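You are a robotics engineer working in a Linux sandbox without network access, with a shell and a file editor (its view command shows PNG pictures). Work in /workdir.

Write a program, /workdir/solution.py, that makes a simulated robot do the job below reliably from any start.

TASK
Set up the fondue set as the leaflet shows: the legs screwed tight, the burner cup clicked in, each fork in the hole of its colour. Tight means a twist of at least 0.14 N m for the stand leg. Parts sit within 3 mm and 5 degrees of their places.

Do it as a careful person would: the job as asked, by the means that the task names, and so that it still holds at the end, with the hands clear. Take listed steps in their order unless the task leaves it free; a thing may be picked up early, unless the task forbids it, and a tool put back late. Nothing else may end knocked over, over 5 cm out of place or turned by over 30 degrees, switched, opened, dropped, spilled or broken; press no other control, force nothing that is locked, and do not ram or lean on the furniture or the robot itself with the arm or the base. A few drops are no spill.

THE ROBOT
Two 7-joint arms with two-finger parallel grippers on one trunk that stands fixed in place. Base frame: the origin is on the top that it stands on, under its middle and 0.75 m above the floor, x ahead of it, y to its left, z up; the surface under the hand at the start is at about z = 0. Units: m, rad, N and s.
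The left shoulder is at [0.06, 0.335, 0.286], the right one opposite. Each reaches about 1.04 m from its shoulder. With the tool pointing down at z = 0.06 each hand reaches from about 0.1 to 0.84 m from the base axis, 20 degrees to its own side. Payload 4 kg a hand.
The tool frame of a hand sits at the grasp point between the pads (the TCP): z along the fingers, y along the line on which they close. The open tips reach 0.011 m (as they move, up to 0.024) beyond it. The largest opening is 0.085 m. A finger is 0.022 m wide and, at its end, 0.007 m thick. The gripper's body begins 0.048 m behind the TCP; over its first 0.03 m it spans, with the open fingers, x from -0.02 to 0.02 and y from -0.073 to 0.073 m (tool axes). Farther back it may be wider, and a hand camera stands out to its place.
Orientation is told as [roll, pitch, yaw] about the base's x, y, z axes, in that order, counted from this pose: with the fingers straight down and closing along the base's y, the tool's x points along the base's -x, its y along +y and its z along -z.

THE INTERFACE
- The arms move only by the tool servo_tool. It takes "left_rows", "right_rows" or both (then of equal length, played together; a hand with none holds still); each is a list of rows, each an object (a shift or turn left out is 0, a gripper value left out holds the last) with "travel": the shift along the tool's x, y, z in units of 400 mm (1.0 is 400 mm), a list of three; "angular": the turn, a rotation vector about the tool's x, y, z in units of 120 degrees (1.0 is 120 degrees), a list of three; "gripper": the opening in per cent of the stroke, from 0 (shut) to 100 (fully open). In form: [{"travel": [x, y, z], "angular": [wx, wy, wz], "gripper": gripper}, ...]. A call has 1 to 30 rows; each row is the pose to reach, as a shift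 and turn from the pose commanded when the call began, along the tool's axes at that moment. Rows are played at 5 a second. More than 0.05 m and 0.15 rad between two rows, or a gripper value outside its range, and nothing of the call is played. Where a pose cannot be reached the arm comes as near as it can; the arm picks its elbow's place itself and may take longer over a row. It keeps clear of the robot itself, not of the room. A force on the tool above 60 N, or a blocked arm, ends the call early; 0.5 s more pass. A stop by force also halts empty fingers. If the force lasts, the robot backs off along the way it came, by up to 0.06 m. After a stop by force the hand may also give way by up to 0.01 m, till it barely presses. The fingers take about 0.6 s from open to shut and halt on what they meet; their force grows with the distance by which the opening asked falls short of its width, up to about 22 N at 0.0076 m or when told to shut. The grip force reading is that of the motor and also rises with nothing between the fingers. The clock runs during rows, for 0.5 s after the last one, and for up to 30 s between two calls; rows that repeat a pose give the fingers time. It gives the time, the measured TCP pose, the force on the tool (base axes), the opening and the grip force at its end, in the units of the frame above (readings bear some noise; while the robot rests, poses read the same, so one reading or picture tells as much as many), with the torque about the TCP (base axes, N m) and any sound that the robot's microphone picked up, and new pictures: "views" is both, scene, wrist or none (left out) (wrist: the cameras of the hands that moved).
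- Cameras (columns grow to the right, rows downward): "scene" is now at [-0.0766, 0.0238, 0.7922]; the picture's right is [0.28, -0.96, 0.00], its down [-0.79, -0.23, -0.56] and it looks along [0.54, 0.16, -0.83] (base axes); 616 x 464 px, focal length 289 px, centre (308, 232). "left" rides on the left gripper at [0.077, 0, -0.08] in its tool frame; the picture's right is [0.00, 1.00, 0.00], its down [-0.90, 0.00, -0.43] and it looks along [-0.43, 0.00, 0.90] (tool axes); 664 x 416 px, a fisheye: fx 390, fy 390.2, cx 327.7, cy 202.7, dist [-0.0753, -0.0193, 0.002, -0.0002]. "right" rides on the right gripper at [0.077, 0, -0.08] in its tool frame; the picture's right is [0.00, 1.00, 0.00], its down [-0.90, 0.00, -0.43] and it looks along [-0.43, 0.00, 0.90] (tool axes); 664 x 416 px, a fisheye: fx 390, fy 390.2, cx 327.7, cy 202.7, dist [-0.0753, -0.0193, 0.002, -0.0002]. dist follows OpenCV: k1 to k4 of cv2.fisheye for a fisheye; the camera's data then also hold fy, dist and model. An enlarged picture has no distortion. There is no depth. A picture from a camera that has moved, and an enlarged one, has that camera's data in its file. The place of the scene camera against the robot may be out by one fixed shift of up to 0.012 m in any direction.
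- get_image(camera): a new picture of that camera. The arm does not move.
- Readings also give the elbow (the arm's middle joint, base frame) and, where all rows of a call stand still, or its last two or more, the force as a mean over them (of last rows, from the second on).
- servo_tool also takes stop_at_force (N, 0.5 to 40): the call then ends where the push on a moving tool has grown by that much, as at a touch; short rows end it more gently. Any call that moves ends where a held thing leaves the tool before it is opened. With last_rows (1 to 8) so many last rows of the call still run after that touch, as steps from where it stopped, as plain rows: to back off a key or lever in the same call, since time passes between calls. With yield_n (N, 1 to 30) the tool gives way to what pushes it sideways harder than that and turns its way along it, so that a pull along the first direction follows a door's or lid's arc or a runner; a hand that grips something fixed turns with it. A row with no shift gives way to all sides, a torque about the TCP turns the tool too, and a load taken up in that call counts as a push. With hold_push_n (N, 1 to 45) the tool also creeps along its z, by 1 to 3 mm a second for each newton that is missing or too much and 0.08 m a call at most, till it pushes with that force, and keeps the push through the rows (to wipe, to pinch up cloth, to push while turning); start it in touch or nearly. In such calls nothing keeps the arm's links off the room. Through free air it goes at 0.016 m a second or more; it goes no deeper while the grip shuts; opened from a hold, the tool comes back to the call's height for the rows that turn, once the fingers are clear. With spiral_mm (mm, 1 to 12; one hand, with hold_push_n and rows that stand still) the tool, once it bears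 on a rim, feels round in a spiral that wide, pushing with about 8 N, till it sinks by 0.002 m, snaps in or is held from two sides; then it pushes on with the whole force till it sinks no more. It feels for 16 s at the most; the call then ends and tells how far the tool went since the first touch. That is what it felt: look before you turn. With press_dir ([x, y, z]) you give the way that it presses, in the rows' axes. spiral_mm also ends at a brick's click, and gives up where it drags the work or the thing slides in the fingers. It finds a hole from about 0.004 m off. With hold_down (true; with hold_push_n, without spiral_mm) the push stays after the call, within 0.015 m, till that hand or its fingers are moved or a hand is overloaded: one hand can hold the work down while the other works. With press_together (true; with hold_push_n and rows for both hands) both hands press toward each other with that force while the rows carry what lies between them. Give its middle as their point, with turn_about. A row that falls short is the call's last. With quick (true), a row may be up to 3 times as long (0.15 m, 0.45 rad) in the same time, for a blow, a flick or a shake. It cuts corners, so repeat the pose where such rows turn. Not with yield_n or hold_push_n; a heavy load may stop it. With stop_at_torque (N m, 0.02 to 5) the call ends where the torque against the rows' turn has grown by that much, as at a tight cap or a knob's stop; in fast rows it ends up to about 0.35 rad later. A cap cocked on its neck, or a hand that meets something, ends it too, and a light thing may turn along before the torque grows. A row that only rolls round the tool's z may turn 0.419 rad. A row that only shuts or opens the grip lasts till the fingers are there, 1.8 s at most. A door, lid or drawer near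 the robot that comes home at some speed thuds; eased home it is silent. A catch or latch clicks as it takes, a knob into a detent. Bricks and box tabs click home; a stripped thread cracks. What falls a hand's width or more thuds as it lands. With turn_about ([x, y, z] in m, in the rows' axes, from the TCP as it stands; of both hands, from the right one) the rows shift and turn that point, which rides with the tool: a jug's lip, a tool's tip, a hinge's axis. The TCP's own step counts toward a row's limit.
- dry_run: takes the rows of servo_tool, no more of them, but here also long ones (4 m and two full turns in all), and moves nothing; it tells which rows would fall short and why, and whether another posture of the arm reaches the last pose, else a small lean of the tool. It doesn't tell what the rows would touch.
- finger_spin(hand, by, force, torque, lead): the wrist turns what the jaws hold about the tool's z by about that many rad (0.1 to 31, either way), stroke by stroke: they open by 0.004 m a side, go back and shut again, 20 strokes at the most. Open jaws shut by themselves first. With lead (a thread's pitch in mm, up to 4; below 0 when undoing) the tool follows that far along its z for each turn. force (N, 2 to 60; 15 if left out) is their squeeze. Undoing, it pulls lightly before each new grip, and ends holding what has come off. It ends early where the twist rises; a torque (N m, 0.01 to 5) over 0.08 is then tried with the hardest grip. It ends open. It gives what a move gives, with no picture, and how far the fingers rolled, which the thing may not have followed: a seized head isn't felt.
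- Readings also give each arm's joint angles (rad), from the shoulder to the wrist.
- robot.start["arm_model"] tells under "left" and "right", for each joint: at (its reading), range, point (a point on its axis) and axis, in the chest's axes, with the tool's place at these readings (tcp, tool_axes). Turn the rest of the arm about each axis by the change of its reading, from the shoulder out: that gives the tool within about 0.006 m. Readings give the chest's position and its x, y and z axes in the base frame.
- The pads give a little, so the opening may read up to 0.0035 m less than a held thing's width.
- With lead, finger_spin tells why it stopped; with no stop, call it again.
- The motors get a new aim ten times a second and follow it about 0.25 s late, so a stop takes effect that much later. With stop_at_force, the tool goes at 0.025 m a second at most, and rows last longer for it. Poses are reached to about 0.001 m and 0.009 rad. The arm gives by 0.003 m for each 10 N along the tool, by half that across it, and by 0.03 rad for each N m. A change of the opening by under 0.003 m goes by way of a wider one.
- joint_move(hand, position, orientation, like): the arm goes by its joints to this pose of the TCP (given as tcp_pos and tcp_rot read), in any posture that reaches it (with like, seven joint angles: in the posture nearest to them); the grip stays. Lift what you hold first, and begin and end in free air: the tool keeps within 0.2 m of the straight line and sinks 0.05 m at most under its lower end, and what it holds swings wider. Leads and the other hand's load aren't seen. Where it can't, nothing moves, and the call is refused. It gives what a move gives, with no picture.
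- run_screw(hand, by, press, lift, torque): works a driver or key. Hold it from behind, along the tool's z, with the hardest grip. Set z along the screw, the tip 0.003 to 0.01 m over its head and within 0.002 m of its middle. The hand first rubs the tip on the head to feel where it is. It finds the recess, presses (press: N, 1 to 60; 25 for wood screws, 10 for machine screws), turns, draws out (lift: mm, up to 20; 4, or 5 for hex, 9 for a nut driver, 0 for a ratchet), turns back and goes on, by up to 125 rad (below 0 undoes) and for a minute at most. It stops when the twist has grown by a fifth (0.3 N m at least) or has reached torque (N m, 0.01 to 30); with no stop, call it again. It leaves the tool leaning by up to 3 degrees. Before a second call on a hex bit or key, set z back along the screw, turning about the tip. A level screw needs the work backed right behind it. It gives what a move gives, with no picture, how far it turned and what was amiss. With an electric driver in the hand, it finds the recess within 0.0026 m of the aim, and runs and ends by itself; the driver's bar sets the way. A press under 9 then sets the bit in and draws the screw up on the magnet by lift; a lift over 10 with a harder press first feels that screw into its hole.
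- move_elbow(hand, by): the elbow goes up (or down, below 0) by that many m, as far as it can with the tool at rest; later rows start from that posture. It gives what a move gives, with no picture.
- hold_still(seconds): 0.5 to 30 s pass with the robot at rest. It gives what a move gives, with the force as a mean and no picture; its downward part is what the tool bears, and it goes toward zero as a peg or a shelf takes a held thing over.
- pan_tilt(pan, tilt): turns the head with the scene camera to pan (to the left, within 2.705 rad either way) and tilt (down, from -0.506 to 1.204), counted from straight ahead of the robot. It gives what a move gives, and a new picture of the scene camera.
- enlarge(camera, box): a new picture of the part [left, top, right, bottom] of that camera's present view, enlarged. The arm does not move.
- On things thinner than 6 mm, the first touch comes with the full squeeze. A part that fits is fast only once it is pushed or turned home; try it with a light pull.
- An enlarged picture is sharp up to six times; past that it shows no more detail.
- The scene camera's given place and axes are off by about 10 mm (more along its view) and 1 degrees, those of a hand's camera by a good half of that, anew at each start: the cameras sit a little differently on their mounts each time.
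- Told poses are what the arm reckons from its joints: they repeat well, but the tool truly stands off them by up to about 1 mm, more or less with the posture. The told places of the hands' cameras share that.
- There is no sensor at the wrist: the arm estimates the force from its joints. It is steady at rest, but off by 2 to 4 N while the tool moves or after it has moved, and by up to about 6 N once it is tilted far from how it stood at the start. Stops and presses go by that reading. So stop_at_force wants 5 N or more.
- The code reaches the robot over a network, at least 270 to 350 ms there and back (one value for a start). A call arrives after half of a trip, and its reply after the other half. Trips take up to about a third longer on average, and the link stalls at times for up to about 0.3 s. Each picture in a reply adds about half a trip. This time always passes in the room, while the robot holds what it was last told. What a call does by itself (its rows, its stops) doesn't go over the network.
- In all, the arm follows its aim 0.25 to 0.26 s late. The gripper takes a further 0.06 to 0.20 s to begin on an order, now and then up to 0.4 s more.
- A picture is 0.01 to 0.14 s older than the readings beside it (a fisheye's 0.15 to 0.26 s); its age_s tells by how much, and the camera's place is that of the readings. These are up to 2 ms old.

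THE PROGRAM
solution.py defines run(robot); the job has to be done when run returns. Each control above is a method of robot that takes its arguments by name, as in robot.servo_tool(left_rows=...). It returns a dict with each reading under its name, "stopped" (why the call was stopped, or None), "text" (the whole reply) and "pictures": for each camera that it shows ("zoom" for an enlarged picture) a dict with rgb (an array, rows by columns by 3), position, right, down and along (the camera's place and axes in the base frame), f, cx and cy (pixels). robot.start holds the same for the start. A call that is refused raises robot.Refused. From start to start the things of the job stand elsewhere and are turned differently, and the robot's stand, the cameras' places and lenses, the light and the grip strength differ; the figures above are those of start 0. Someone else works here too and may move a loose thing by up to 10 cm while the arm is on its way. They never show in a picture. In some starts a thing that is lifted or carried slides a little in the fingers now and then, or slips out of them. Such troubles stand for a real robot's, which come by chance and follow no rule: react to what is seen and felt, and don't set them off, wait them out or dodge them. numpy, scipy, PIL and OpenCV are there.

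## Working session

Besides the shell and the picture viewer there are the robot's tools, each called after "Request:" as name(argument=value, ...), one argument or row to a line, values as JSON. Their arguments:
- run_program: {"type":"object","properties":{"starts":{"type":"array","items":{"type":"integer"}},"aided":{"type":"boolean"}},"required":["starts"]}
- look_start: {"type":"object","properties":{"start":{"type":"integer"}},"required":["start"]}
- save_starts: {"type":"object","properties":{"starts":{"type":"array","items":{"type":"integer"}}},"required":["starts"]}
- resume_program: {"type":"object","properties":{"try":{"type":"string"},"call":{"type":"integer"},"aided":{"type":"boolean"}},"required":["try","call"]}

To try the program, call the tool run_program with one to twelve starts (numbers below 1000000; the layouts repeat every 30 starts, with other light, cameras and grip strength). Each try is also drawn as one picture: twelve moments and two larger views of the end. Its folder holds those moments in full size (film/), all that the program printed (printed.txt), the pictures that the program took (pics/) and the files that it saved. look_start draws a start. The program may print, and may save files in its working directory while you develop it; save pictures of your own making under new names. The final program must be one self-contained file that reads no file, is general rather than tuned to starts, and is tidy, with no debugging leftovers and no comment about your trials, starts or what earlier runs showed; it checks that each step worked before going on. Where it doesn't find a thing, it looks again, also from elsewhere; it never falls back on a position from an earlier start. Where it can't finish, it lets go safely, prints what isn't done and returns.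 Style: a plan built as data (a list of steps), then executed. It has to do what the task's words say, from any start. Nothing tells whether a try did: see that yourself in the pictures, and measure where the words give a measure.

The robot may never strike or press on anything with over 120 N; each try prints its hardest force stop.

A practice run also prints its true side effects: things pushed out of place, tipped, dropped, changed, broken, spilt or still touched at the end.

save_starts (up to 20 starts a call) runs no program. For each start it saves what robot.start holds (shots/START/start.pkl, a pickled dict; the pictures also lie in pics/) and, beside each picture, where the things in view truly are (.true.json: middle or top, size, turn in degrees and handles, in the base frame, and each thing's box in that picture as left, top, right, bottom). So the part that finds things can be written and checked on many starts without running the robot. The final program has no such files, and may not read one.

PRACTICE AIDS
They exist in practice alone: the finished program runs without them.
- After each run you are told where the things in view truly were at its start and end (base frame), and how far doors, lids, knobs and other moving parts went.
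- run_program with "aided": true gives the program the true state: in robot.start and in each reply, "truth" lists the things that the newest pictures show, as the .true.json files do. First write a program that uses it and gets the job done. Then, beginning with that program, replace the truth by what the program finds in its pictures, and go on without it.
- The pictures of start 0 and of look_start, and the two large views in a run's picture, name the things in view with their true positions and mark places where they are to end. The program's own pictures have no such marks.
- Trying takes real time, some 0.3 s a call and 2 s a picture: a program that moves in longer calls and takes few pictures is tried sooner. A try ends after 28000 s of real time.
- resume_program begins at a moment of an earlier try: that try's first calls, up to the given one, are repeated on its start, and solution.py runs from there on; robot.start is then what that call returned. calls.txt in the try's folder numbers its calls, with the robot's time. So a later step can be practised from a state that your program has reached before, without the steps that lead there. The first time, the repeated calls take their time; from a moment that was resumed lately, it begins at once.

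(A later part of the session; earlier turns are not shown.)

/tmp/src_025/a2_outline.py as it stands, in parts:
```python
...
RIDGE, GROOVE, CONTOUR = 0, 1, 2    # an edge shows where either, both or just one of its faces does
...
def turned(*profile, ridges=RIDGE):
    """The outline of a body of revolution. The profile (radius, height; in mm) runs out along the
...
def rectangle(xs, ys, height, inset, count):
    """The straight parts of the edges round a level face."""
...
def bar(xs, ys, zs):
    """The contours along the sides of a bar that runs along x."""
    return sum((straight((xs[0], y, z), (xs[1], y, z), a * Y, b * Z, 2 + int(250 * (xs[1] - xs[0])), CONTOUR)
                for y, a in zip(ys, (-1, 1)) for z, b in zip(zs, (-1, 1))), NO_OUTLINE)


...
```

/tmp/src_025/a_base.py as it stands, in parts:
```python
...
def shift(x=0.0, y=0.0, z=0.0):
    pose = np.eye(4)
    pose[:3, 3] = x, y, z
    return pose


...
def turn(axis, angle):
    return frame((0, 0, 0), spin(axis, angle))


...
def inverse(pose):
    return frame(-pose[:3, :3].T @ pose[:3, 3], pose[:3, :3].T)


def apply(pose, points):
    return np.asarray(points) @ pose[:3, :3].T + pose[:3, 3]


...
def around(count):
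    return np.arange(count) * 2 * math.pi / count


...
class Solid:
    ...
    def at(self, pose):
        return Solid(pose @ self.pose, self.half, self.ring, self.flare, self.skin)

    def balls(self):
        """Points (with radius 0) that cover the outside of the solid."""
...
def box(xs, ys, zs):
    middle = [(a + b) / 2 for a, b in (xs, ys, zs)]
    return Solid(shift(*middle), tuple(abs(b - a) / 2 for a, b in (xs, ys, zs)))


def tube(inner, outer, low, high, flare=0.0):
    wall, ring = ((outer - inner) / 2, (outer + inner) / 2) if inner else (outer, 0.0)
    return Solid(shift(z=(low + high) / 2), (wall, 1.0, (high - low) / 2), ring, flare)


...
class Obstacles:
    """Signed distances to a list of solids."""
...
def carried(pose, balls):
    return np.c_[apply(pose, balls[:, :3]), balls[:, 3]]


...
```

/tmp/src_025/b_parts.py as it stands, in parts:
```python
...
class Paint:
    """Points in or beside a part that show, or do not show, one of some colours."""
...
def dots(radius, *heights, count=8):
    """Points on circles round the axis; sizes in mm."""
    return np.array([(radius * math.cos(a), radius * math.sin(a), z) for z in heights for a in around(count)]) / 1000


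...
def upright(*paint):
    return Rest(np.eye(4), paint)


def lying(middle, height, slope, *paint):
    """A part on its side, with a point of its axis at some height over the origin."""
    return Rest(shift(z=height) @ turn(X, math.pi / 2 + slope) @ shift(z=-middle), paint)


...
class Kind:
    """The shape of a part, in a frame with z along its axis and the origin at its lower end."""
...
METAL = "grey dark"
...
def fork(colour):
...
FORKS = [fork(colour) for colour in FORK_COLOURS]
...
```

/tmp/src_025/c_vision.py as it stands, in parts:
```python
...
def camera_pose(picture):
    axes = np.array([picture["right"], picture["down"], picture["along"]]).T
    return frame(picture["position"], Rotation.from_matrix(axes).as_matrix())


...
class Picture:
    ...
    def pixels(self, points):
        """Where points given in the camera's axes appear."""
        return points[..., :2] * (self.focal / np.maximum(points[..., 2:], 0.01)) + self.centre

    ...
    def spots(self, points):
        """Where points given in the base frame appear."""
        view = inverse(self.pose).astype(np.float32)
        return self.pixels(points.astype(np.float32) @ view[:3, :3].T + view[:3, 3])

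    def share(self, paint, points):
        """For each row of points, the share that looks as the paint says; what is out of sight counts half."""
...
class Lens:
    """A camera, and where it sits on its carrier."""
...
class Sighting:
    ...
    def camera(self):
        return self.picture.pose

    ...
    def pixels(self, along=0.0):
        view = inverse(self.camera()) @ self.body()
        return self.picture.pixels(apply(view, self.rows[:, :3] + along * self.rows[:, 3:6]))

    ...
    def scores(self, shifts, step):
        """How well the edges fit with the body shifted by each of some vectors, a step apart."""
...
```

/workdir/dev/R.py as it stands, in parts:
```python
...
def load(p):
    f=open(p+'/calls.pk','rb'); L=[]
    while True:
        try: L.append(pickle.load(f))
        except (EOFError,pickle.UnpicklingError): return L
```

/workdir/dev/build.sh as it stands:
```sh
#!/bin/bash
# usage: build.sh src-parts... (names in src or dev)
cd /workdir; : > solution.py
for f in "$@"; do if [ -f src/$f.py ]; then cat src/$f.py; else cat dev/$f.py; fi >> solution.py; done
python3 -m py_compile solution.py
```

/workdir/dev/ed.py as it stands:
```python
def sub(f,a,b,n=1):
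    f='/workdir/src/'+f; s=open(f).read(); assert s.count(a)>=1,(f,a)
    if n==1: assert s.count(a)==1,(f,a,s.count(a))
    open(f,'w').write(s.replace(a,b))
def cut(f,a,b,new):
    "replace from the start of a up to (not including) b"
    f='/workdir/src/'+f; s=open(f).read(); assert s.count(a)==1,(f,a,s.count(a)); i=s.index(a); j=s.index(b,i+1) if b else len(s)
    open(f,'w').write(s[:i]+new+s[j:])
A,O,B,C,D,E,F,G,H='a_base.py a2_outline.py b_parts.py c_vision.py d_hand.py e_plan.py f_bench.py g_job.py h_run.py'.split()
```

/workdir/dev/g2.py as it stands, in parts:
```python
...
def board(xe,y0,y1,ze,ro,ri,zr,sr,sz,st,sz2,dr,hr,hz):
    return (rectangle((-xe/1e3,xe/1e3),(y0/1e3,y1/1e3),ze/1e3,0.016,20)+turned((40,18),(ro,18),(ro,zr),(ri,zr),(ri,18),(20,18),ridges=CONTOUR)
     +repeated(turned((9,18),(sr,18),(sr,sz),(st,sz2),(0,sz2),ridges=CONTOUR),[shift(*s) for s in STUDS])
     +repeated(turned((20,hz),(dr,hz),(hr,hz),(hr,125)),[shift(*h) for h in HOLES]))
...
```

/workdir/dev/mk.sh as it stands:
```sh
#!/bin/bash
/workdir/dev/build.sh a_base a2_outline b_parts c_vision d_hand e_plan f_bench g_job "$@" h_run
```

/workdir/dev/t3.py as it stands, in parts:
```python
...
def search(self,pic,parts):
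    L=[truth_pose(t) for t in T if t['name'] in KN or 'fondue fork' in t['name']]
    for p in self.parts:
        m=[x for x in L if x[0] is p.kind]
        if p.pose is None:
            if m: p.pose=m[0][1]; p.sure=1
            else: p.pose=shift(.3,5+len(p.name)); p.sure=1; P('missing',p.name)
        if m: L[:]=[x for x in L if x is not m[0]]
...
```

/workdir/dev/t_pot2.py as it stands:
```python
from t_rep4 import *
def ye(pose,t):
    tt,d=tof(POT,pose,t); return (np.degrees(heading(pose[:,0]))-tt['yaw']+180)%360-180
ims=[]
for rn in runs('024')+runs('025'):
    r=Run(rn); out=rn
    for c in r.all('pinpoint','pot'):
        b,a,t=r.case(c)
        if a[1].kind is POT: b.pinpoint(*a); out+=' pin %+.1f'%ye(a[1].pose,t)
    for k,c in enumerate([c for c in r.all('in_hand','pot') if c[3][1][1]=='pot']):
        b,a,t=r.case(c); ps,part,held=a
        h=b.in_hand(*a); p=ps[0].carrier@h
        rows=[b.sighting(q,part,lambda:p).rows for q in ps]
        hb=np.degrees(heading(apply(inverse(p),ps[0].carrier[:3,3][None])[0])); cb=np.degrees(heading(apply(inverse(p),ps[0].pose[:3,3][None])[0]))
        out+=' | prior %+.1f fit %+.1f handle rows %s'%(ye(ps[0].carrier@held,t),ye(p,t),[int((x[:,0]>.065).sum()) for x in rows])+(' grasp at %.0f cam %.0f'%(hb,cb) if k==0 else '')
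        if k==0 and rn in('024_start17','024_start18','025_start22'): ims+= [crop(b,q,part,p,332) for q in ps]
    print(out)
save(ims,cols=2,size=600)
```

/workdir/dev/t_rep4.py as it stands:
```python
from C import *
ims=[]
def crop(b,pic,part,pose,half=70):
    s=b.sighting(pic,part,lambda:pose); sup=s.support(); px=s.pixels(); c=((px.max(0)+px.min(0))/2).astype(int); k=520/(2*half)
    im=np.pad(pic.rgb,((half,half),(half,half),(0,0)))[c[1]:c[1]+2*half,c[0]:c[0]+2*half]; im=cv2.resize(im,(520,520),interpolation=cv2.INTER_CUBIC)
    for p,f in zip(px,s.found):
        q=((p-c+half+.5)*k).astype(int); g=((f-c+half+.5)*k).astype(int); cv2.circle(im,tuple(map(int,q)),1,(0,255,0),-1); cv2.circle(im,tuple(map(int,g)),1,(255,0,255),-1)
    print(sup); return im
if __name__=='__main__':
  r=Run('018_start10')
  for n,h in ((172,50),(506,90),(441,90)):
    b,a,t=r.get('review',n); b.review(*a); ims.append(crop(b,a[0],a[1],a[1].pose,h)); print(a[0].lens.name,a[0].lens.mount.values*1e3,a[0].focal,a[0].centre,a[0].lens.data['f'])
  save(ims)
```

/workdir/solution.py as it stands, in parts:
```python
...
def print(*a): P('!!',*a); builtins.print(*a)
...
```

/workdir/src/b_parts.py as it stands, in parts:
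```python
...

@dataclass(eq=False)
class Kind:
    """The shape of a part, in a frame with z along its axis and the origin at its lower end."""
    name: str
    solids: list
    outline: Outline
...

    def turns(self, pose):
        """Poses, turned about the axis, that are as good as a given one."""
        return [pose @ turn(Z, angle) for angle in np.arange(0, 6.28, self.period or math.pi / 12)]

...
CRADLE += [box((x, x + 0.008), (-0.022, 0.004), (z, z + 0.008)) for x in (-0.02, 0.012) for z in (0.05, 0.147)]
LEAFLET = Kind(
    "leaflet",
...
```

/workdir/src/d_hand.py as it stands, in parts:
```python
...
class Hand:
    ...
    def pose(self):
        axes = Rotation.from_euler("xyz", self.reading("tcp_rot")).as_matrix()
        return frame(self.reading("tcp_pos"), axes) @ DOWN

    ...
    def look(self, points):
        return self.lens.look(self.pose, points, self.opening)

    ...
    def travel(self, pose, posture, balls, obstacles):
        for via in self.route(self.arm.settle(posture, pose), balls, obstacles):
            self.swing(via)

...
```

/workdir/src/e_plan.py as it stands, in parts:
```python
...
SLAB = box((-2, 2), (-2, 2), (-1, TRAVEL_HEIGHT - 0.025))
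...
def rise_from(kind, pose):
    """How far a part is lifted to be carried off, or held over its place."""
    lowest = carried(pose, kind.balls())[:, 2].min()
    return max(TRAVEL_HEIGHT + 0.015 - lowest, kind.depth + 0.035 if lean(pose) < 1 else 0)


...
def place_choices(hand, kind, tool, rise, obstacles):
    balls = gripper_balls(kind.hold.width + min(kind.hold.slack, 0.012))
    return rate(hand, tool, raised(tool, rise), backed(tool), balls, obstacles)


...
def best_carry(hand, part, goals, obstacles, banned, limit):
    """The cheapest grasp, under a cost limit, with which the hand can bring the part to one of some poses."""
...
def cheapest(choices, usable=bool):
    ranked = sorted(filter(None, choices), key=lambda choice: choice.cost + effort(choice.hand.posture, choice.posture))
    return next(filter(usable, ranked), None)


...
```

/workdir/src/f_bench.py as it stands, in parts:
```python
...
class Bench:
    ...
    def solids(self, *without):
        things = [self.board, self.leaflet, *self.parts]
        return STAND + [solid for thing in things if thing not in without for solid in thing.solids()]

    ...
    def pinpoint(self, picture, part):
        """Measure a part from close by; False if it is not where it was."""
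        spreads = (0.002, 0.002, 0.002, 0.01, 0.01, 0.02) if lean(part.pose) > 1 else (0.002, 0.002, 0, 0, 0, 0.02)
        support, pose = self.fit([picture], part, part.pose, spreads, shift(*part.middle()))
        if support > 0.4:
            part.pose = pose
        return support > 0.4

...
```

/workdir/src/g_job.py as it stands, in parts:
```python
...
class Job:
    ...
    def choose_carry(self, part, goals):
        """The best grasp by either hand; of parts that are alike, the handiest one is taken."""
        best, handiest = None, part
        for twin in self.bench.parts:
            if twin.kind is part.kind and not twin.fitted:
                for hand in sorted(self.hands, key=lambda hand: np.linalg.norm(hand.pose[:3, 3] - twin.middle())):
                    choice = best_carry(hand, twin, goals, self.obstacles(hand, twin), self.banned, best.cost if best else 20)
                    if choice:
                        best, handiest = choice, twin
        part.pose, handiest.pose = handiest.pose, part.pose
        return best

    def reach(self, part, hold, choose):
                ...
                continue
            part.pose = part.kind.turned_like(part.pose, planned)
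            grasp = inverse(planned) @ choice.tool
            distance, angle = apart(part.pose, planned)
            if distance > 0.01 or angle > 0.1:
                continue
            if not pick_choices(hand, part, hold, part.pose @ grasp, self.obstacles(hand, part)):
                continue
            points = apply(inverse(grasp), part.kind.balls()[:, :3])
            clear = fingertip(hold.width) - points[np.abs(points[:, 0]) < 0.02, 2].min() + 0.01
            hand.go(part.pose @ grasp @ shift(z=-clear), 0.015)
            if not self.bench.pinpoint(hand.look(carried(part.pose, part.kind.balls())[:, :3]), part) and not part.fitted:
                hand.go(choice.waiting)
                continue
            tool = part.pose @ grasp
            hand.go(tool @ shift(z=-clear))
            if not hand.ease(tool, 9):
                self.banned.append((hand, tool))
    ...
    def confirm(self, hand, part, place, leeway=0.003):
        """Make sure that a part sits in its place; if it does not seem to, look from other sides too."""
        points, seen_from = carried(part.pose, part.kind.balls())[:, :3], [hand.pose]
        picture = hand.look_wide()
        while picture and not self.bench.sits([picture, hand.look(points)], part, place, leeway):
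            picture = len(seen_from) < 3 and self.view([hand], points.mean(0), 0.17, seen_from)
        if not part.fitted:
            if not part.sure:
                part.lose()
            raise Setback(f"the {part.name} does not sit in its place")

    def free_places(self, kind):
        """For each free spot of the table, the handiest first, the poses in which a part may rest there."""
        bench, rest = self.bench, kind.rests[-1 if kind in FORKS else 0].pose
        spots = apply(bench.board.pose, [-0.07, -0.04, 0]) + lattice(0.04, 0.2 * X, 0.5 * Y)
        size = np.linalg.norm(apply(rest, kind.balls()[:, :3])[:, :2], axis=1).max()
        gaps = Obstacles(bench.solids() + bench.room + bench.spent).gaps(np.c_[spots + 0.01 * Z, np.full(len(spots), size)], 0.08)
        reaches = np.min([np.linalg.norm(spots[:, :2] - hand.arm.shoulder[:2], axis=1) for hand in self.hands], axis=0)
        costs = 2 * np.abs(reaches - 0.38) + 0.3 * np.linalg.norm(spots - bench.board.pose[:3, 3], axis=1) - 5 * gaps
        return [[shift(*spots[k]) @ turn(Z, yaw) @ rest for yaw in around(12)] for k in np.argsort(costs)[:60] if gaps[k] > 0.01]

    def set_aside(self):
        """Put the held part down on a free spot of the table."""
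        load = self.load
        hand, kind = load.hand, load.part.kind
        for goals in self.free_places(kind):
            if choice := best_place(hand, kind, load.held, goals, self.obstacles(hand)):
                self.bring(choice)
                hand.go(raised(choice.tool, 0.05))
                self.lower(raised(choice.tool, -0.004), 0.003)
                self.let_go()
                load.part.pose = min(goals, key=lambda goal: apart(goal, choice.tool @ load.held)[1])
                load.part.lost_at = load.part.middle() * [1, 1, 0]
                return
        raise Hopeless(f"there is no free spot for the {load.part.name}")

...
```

```bash
cd /workdir; dev/mk.sh; awk 'length>120{print FILENAME":"FNR": "length}' src/*.py | wc -l; awk 'length>120{print FILENAME":"FNR": "length": "$0}' src/*.py | cut -c1-190; python3 -m pyflakes solution.py 2>&1 | head; python3 - <<'E'
import re,ast
s=open('/workdir/solution.py').read(); t=ast.parse(s)
names=set()
for n in ast.walk(t):
    if isinstance(n,(ast.FunctionDef,ast.ClassDef)): names.add(n.name)
    if isinstance(n,ast.Name) and isinstance(n.ctx,ast.Store): names.add(n.id)
    if isinstance(n,ast.Attribute) and isinstance(n.ctx,ast.Store): names.add(n.attr)
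    if isinstance(n,ast.arg): names.add(n.arg)
print([n for n in sorted(names) if len(re.findall(r'\b'+n+r'\b',s))<2])
E
cat src/a2_outline.py
```

```text
25
src/a2_outline.py:103: 122:         knuckle, pin = np.array([0, side * (half + 0.007), tip - 0.05]), np.array([0, side * (half + 0.026), tip - 0.051])
src/b_parts.py:68: 123:         return min(self.rests, key=lambda rest: abs(rest.pose[2, 2] - pose[2, 2]) + 10 * abs(rest.pose[2, 3] - pose[2, 3]))
src/b_parts.py:120: 123:     turned((0, 1), (22.4, 1), (22.4, 4.5), (22.4, 30.5), (22.4, 36)) + turned((22.4, 37), (21.3, 38), (15.9, 38), (0, 38)),
src/b_parts.py:126: 121:     [upright(Paint(METAL, dots(20, 7, count=12)), Paint(METAL, dots(35, 5), False), Paint("dark", dots(20, 10), False))],
src/b_parts.py:146: 125:     turned((42, 9), (54.2, 13), (58, 61), (53.9, 61), (53.5, 56)) + bar((0.072, 0.115), (-0.0095, 0.0095), (0.0422, 0.0565)),
src/b_parts.py:158: 126:     "lid", [tube(0, 0.0535, 0.006, 0.009), tube(0, 0.048, 0, 0.009), tube(0, 0.006, 0, 0.025), tube(0, 0.0115, 0.025, 0.036)],
src/b_parts.py:169: 125:     ends = Paint(shade, dots(3, 103, 106, 109, 168, 171, 174, count=2)), Paint(shade, dots(3, 180, 183, 186, count=2), False)
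src/b_parts.py:173: 122:         [tube(0, 0.0037, 0, 0.022), tube(0, 0.0017, 0, 0.09), tube(0, 0.0042, 0.09, 0.101), tube(0, 0.006, 0.101, 0.175)],
src/b_parts.py:174: 125:         turned((1.8, 24), (1.8, 82), (4.2, 89.5), (4.2, 101), (6.5, 101), (6.5, 173.6), (5, 176.4), (0, 177), ridges=CONTOUR)
src/b_parts.py:176: 127:         [lying(0.139, 0.022, 0, *paint, Paint("wood", beside, False)), lying(0.139, 0.0065, 0, *paint, Paint("wood", beside))],
src/b_parts.py:187: 122:     [box((-0.21, 0.21), (0, 0.297), (-0.2, 0)).at(shift(0.004, 0, 0.007) @ turn(Z, -math.pi / 2) @ turn(X, math.pi / 3))],
src/b_parts.py:188: 125:     rectangle((-0.21, 0.21), (0, 0.297), 0, 0, 30).at(shift(0.004, 0, 0.007) @ turn(Z, -math.pi / 2) @ turn(X, math.pi / 3)))
src/c_vision.py:226: 121:         pixels = self.picture.pixels(points.astype(np.float32) + (shifts @ camera[:3, :3].T).astype(np.float32)[:, None])
src/e_plan.py:109: 126:     return cheapest([choice for goal in goals for choice in place_choices(hand, kind, goal @ inverse(held), rise, obstacles)])
src/f_bench.py:53: 124:                 picture.lens.mount.values[:3] = -shifts[fingers.scores(shifts @ picture.carrier[:3, :3].T, 0.0012).argmax()]
src/f_bench.py:73: 123:         shares = np.max([[picture.share(fork.rests[0].paint[0], discs) for fork in FORKS] for picture in pictures], axis=0)
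src/f_bench.py:145: 128:                 found.append((best[k], 1.0 if rest is kind.rests[0] else 0.85, shift(*places[k]) @ poses[yaws[len(yaws) // 2]]))
src/f_bench.py:197: 123:         self.search(picture, [part for part in self.parts if part.pose is None or (part is wanted and part.kind in FORKS)])
src/g_job.py:33: 125:         self.head = Lens(self.link, "scene", camera_pose(robot.start["pictures"]["scene"]), [0.01, 0.01, 0.02] + [0.012] * 3)
src/g_job.py:62: 127:             hand.travel(choice.waiting, choice.posture, balls, Obstacles(self.solids(hand, *without, planning=False) + [SLAB]))
src/g_job.py:168: 126:                     choice = best_carry(hand, twin, goals, self.obstacles(hand, twin), self.banned, best.cost if best else 20)
src/g_job.py:201: 122:             if not self.bench.pinpoint(hand.look(carried(part.pose, part.kind.balls())[:, :3]), part) and not part.fitted:
src/g_job.py:258: 126:         pictures = [hand.look_wide(), hand.look(np.vstack([apply(hand.pose @ load.held, part.kind.balls()[:, :3]), *points]))]
src/g_job.py:347: 130:         gaps = Obstacles(bench.solids() + bench.room + bench.spent).gaps(np.c_[spots + 0.01 * Z, np.full(len(spots), size)], 0.08)
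src/g_job.py:350: 129:         return [[shift(*spots[k]) @ turn(Z, yaw) @ rest for yaw in around(12)] for k in np.argsort(costs)[:60] if gaps[k] > 0.01]
python3.13: No module named pyflakes
['__add__']


# ------------------------------------------------------------------------------ outlines

RIDGE, GROOVE, CONTOUR = 0, 1, 2    # an edge shows where either, both or just one of its faces does


class Outline:
    """Edge points of a shape. Each row: point, direction, the two faces' normals, sort of edge."""

    def __init__(self, rows):
        self.rows = np.asarray(rows, float).reshape(-1, 13)

    def __add__(self, other):
        return Outline(np.vstack([self.rows, other.rows]))

    def at(self, pose):
        rows = self.rows.copy()
        rows[:, :12] = (rows[:, :12].reshape(-1, 3) @ pose[:3, :3].T).reshape(-1, 12)
        rows[:, :3] += pose[:3, 3]
        return Outline(rows)

    def facing(self, eye):
        """The rows of the edges that face an eye."""
        sight = unit(eye - self.rows[:, :3])
        a, b = (sight * self.rows[:, 6:9]).sum(1), (sight * self.rows[:, 9:12]).sum(1)
        shown = [np.maximum(a, b) > 0.12, np.minimum(a, b) > 0.12, a * b < 0]
        return self.rows[np.choose(self.rows[:, 12].astype(int), shown)]


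NO_OUTLINE = Outline([])


def turned(*profile, ridges=RIDGE):
    """The outline of a body of revolution. The profile (radius, height; in mm) runs out along the
    underside, up the outside and in over the top; its first and last corners give no edge."""
    profile = np.array(profile) / 1000
    runs = unit(np.diff(profile, axis=0))
    normals = np.c_[runs[:, 1], -runs[:, 0]]

    def swept(pair, angles):
        return np.c_[pair[0] * np.cos(angles), pair[0] * np.sin(angles), np.full(len(angles), pair[1])]

    rows = []
    for corner, before, after in zip(profile[1:-1], normals, normals[1:]):
        angles = around(12 + int(corner[0] * 800))
        bend = before[0] * after[1] - before[1] * after[0]
        sort = GROOVE if bend < -0.05 else CONTOUR if 0.05 < bend < 0.5 else ridges
        rows.append(np.c_[swept(corner, angles), swept((1, 0), angles + math.pi / 2),
                          swept(before, angles), swept(after, angles), np.full(len(angles), sort)])
    angles, half = around(40), math.pi / 40
    for start, end, run, normal in zip(profile, profile[1:], runs, normals):
        count = int(np.linalg.norm(end - start) / 0.004) if normal[0] > 0.7 else 0
        for k in (np.arange(count) + 0.5) / max(count, 1):
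            rows.append(np.c_[swept(start + k * (end - start), angles), swept(run, angles),
                              swept(normal, angles - half), swept(normal, angles + half), np.full(40, CONTOUR)])
    return Outline(np.vstack(rows))


def repeated(outline, poses):
    return sum((outline.at(pose) for pose in poses), NO_OUTLINE)


def straight(a, b, one, other, count, sort=RIDGE):
    """A straight edge between two faces with the given normals."""
    a, b = np.array(a, float), np.array(b, float)
    return Outline([[*(a + k * (b - a)), *unit(b - a), *one, *other, sort] for k in (np.arange(count) + 0.5) / count])


def rectangle(xs, ys, height, inset, count):
    """The straight parts of the edges round a level face."""
    edges = [straight((x, ys[0] + inset, height), (x, ys[1] - inset, height), Z, side * X, count)
             for x, side in zip(xs, (-1, 1))]
    edges += [straight((xs[0] + inset, y, height), (xs[1] - inset, y, height), Z, side * Y, count)
              for y, side in zip(ys, (-1, 1))]
    return sum(edges, NO_OUTLINE)


def bar(xs, ys, zs):
    """The contours along the sides of a bar that runs along x."""
    return sum((straight((xs[0], y, z), (xs[1], y, z), a * Y, b * Z, 2 + int(250 * (xs[1] - xs[0])), CONTOUR)
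                for y, a in zip(ys, (-1, 1)) for z, b in zip(zs, (-1, 1))), NO_OUTLINE)


def finger_outline(opening):
    """The finger pads as the hand's camera sees them, in tool axes."""
    tip, root, edges = fingertip(opening), fingertip(opening) - PAD_LENGTH, []
    for side in (-1, 1):
        face, seam, back = (side * (opening / 2 + d) for d in (0, PAD_SEAM, PAD_THICKNESS))
        edges += [straight((0.011, y, root + 0.002), (0.011, y, tip - 0.006), X, X, 14) for y in (seam, back)]
        edges += [straight((-0.011, face, root + 0.002), (-0.011, face, tip - 0.006), -side * Y, -X, 14),
                  straight((0.011, seam + side * 0.0008, root), (0.011, back - side * 0.0008, root), X, X, 6),
                  straight((0.009, face, root), (-0.009, face, root), -side * Y, -side * Y, 8),
                  straight((PAD_NOSE[0], seam, tip - PAD_NOSE[1]), (PAD_NOSE[0], back, tip - PAD_NOSE[1]), X, X, 6)]
    return sum(edges, NO_OUTLINE)


def finger_solids(opening):
    """What the gripper hides from its camera, in tool axes."""
    half, tip = opening / 2, fingertip(opening)
    solids = [box((-0.021, 0.021), (-0.04, 0.04), (-0.07, -0.047))]
    for side in (-1, 1):
        knuckle, pin = np.array([0, side * (half + 0.007), tip - 0.05]), np.array([0, side * (half + 0.026), tip - 0.051])
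        root, crank = np.array([0, side * 0.013, -0.066]), np.array([0, side * (0.06 + half / 6), -0.075])
        solids += [box((-0.012, 0.012), (side * (half - 0.0005), side * (half + 0.014)), (tip - 0.05, tip + 0.0005))]
        for a, b, width in ((knuckle, root, 0.0135), (knuckle, pin, 0.008), (pin, crank, 0.008)):
            link = capsule(a, b, 0.007)
            solids.append(Solid(link.pose, (0, width, link.half[2]), skin=0.007))
    return solids
```

```bash
cd /workdir/dev; python3 - <<'E'
from ed import *
sub(O,'''        knuckle, pin = np.array([0, side * (half + 0.007), tip - 0.05]), np.array([0, side * (half + 0.026), tip - 0.051])
        root, crank = np.array([0, side * 0.013, -0.066]), np.array([0, side * (0.06 + half / 6), -0.075])
''','''        knuckle, pin = (0, side * (half + 0.007), tip - 0.05), (0, side * (half + 0.026), tip - 0.051)
        root, crank = (0, side * 0.013, -0.066), (0, side * (0.06 + half / 6), -0.075)
''')
sub(B,'''        return min(self.rests, key=lambda rest: abs(rest.pose[2, 2] - pose[2, 2]) + 10 * abs(rest.pose[2, 3] - pose[2, 3]))
''','''        return min(self.rests, key=lambda rest: np.abs(rest.pose - pose)[2, 2:] @ [1, 10])
''')
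sub(B,'''    turned((0, 1), (22.4, 1), (22.4, 4.5), (22.4, 30.5), (22.4, 36)) + turned((22.4, 37), (21.3, 38), (15.9, 38), (0, 38)),
''','''    turned((0, 1), (22.4, 1), (22.4, 4.5), (22.4, 30.5), (22.4, 36))
    + turned((22.4, 37), (21.3, 38), (15.9, 38), (0, 38)),
''')
sub(B,'''    [upright(Paint(METAL, dots(20, 7, count=12)), Paint(METAL, dots(35, 5), False), Paint("dark", dots(20, 10), False))],
''','''    [upright(Paint(METAL, dots(20, 7, count=12)), Paint(METAL, dots(35, 5), False),
             Paint("dark", dots(20, 10), False))],
''')
sub(B,'''(53.5, 56)) + bar(''','''(53.5, 56))
    + bar(''')
sub(B,'''    "lid", [tube(0, 0.0535''','''    "lid",
    [tube(0, 0.0535''')
sub(B,'''    ends = Paint(shade, dots(3, 103, 106, 109, 168, 171, 174, count=2)), Paint(shade, dots(3, 180, 183, 186, count=2), False)
''','''    ends = (Paint(shade, dots(3, 103, 106, 109, 168, 171, 174, count=2)),
            Paint(shade, dots(3, 180, 183, 186, count=2), False))
''')
sub(B,'''tube(0, 0.0042, 0.09, 0.101), tube(0, 0.006, 0.101, 0.175)],''','''tube(0, 0.0042, 0.09, 0.101),
         tube(0, 0.006, 0.101, 0.175)],''')
sub(B,'''(5, 176.4), (0, 177), ridges=CONTOUR)''','''(5, 176.4), (0, 177),
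               ridges=CONTOUR)''')
sub(B,'''beside, False)), lying(0.139, 0.0065''','''beside, False)),
         lying(0.139, 0.0065''')
cut(B,'LEAFLET = Kind(','\n\n\n@dataclass(eq=False)\nclass Part','''PROPPED = shift(0.004, 0, 0.007) @ turn(Z, -math.pi / 2) @ turn(X, math.pi / 3)     # how the leaflet's face leans
LEAFLET = Kind(
    "leaflet", [box((-0.21, 0.21), (0, 0.297), (-0.2, 0)).at(PROPPED)],
    rectangle((-0.21, 0.21), (0, 0.297), 0, 0, 30).at(PROPPED))''')
sub(C,'''        pixels = self.picture.pixels(points.astype(np.float32) + (shifts @ camera[:3, :3].T).astype(np.float32)[:, None])
''','''        pixels = self.picture.pixels(np.float32(points) + np.float32(shifts @ camera[:3, :3].T)[:, None])
''')
sub(E,'''    return cheapest([choice for goal in goals for choice in place_choices(hand, kind, goal @ inverse(held), rise, obstacles)])
''','''    return cheapest([choice for goal in goals
                     for choice in place_choices(hand, kind, goal @ inverse(held), rise, obstacles)])
''')
sub(F,'''                picture.lens.mount.values[:3] = -shifts[fingers.scores(shifts @ picture.carrier[:3, :3].T, 0.0012).argmax()]
''','''                scores = fingers.scores(shifts @ picture.carrier[:3, :3].T, 0.0012)
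                picture.lens.mount.values[:3] = -shifts[scores.argmax()]
''')
sub(F,'''        shares = np.max([[picture.share(fork.rests[0].paint[0], discs) for fork in FORKS] for picture in pictures], axis=0)
''','''        paints = [fork.rests[0].paint[0] for fork in FORKS]
        shares = np.max([[picture.share(paint, discs) for paint in paints] for picture in pictures], axis=0)
''')
sub(F,'''                found.append((best[k], 1.0 if rest is kind.rests[0] else 0.85, shift(*places[k]) @ poses[yaws[len(yaws) // 2]]))
''','''                odds = 1.0 if rest is kind.rests[0] else 0.85
                found.append((best[k], odds, shift(*places[k]) @ poses[yaws[len(yaws) // 2]]))
''')
sub(F,'''        self.search(picture, [part for part in self.parts if part.pose is None or (part is wanted and part.kind in FORKS)])
''','''        self.search(picture, [part for part in self.parts
                              if part.pose is None or (part is wanted and part.kind in FORKS)])
''')
sub(G,'''        self.head = Lens(self.link, "scene", camera_pose(robot.start["pictures"]["scene"]), [0.01, 0.01, 0.02] + [0.012] * 3)
''','''        eye = camera_pose(robot.start["pictures"]["scene"])
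        self.head = Lens(self.link, "scene", eye, [0.01, 0.01, 0.02] + [0.012] * 3)
''')
sub(G,'''            hand.travel(choice.waiting, choice.posture, balls, Obstacles(self.solids(hand, *without, planning=False) + [SLAB]))
''','''            obstacles = Obstacles(self.solids(hand, *without, planning=False) + [SLAB])
            hand.travel(choice.waiting, choice.posture, balls, obstacles)
''')
sub(G,'''        best, handiest = None, part
''','''        best, handiest, limit = None, part, 20
''')
sub(G,'''                    choice = best_carry(hand, twin, goals, self.obstacles(hand, twin), self.banned, best.cost if best else 20)
                    if choice:
                        best, handiest = choice, twin
''','''                    if choice := best_carry(hand, twin, goals, self.obstacles(hand, twin), self.banned, limit):
                        best, handiest, limit = choice, twin, choice.cost
''')
sub(G,'''            if not self.bench.pinpoint(hand.look(carried(part.pose, part.kind.balls())[:, :3]), part) and not part.fitted:
''','''            if not self.bench.pinpoint(hand.look(part.kind.points(part.pose)), part) and not part.fitted:
''')
sub(G,'''            points = apply(inverse(grasp), part.kind.balls()[:, :3])
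''','''            points = part.kind.points(inverse(grasp))
''')
sub(G,'''hand.look(np.vstack([apply(hand.pose @ load.held, part.kind.balls()[:, :3]), *points]))]''','''hand.look(np.vstack([part.kind.points(hand.pose @ load.held), *points]))]''')
sub(G,'''carried(part.pose, part.kind.balls())[:, :3], [hand.pose]''','''part.kind.points(part.pose), [hand.pose]''')
cut(G,'''        size = np.linalg.norm(apply(rest, kind.balls()''','''    def set_aside''','''        size = np.linalg.norm(kind.points(rest)[:, :2], axis=1).max()
        obstacles = Obstacles(bench.solids() + bench.room + bench.spent)
        gaps = obstacles.gaps(np.c_[spots + 0.01 * Z, np.full(len(spots), size)], 0.08)
        reaches = np.min([np.linalg.norm(spots[:, :2] - hand.arm.shoulder[:2], axis=1) for hand in self.hands], axis=0)
        costs = 2 * np.abs(reaches - 0.38) + 0.3 * np.linalg.norm(spots - bench.board.pose[:3, 3], axis=1) - 5 * gaps
        return [[shift(*spots[k]) @ turn(Z, yaw) @ rest for yaw in around(12)]
                for k in np.argsort(costs)[:60] if gaps[k] > 0.01]

''')
sub(B,'''    def turns(self, pose):''','''    def points(self, pose):
        """Points all over a part of this kind at some pose."""
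        return apply(pose, self.balls()[:, :3])

    def turns(self, pose):''')
sub(E,'''carried(pose, kind.balls())[:, 2].min()''','''kind.points(pose)[:, 2].min()''')
E
cd ..; grep -n "balls()\[" src/*.py; grep -n "balls())\[" src/*.py; awk 'length>120{print FILENAME":"FNR": "length": "$0}' src/*.py | cut -c1-190; dev/mk.sh logger; cd dev; export OMP_NUM_THREADS=1 OPENBLAS_NUM_THREADS=1; nproc; cat t3.py | head -40; python3 t_pot2.py | head -3 | cut -c1-200
```

```text
src/b_parts.py:75:        return apply(pose, self.balls()[:, :3])
src/b_parts.py:88:        return np.ptp(self.balls()[:, :3], axis=0).prod()
1
# kinematic run with vision stubbed by truth
import os,sys,time,pickle; os.environ['OUTTXT']='/tmp/out%s.txt'%sys.argv[1]; os.environ['CALLS']='/tmp/calls.pk'; os.environ['CASES']='/tmp/cases.pk'
sys.path.insert(0,'/workdir/dev'); from mock import Mock; from lay import things
exec(open('/workdir/solution.py').read())
KN={'stand leg':LEG,'burner cup':CUP,'fuel tin':TIN,'burner damper':DAMPER,'pot ring':RING,'fondue pot':POT,'dip crock':CROCK,'fondue lid':LID}
src=open('/workdir/dev/S.py').read(); exec(src[src.index('def truth_pose'):src.index('STARTS')])
class M(Mock):
    def finger_spin(s,**k): s.t+=120; r=s.reply('rose to the torque',''); r['fingers rolled']=25; return r
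    def servo_tool(s,**k):
        job=JOB[0]; h='left' if 'left_rows' in k else 'right'; rows=k[h+'_rows']
        if k.get('stop_at_force')==TOUCH:
            n=len(rows); step=np.linalg.norm(rows[0]['travel'])*.4; k[h+'_rows']=rows[:n-round(.006/step)]
        r=Mock.servo_tool(s,**k); r['heard']='snap'
        if rows[-1].get('gripper')==0: s.op[h]=r[h+'_opening']=CUR[0].width
        r[h+'_grasp_force']=30; r[h+'_elbow']=[0,0,0]
        if 'stop_at_torque' in k: r['stopped']='torque'
        return r
CUR=[None]; _r=Job.reach
def reach(self,part,hold,choose): CUR[0]=hold; return _r(self,part,hold,choose)
Job.reach=reach
_np=Job.nip
Job.nip=lambda *a:_np(*a) or True
def fb(self,pic):
    t=[t for t in T if t['name']=='fondue base'][0]; self.board.pose=shift(t['centre'][0],t['centre'][1]+.0425); self.room=room(self.board.pose); self.leaflet.pose=self.board.pose@shift(.13,-.03); return True
def search(self,pic,parts):
    L=[truth_pose(t) for t in T if t['name'] in KN or 'fondue fork' in t['name']]
    for p in self.parts:
        m=[x for x in L if x[0] is p.kind]
        if p.pose is None:
            if m: p.pose=m[0][1]; p.sure=1
            else: p.pose=shift(.3,5+len(p.name)); p.sure=1; P('missing',p.name)
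        if m: L[:]=[x for x in L if x is not m[0]]
def sits(self,pics,part,place,leeway): part.fitted=True; part.pose=part.kind.turned_like(self.board.pose@place,part.pose); return True
def rh(s,p): s.holes=dict(zip(FORKS,HOLES)); return True
Bench.read_holes=rh
Bench.calibrate=lambda s,p:True; Bench.search=search; Bench.review=lambda *a:None; Bench.pinpoint=lambda *a:True
Bench.in_hand=lambda s,p,part,held:held; Bench.track_board=lambda s,p:s.board.pose; Bench.sits=sits
for s in map(int,sys.argv[2:]):
    T=things(s); start=pickle.load(open(f'/workdir/shots/{s}/start.pkl','rb')); m=M(globals(),start); t0=time.process_time(); P('#### start',s)
    builtins.print('start',s,len(T),end=': '); run(m); builtins.print('   t %.0f calls %d cpu %.0f'%(m.t,m.n,time.process_time()-t0),flush=True)
024_start0 pin -0.3 | prior +0.2 fit -0.2 handle rows [1, 20] grasp at -150 cam -97 | prior +0.3 fit +0.4 handle rows [1, 20]
024_start4 pin +0.4 | prior +0.4 fit +0.4 handle rows [0, 0] grasp at 90 cam 145 | prior +0.5 fit +0.6 handle rows [0, 0]
024_start11 pin +0.2 | prior +0.4 fit -0.1 handle rows [0, 24] grasp at -165 cam -113 | prior +0.3 fit +0.3 handle rows [0, 24]
```

```bash
cd /workdir/dev; export OMP_NUM_THREADS=1 OPENBLAS_NUM_THREADS=1; python3 t3.py a 3 0 10 2>&1 | tail; cat t_legs.py
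```

```text
start 3 16: The fondue set is set up.
   t 1683 calls 401 cpu 35
start 0 16: The fondue set is set up.
   t 1666 calls 387 cpu 39
start 10 16: The fondue set is set up.
   t 1707 calls 407 cpu 34
import sys,re,glob,numpy as np
for d in sorted(glob.glob(f'/workdir/runs/{sys.argv[1]}_start*'),key=lambda n:int(n.split('start')[1])):
    L=open(d+'/out.txt').read().split('\n'); print(d.split('/')[-1]); step=''; prev=[]; line=''
    for l in L:
        if l.startswith('=='): step=l[3:].split(' #')[0]
        if 'leg' not in step: continue
        w=l.split()
        if w[:1]==['confirm'] and step.startswith('put'):
            if line: print(line)
            m=re.search(r'leg (\S+) z69',l); line='  on %s:'%(m and m.group(1))
        if step.startswith('tight'):
            if w[:1]==['cheapest_grasp']: line+=' '+w[2][0].upper()
            if w[:1]==['nip']: line+=' [%s %s %s]'%(w[2][0],' '.join(x.split('/')[0][1:] for x in w[3:9]),w[10])
            if w[:1]==['!!']: line+=' SETBACK'
            if w[:1]==['track_board']: v=re.findall(r'-?\d+\.\d',l.split('[')[1].split(']')[0]); line+=' b(%s,%s,%s)'%(v[0],v[1],v[5])
    print(line)
```

```bash
cd /workdir
cp -r src /tmp/src_026; dev/mk.sh logger
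```

```text
(no output)
```

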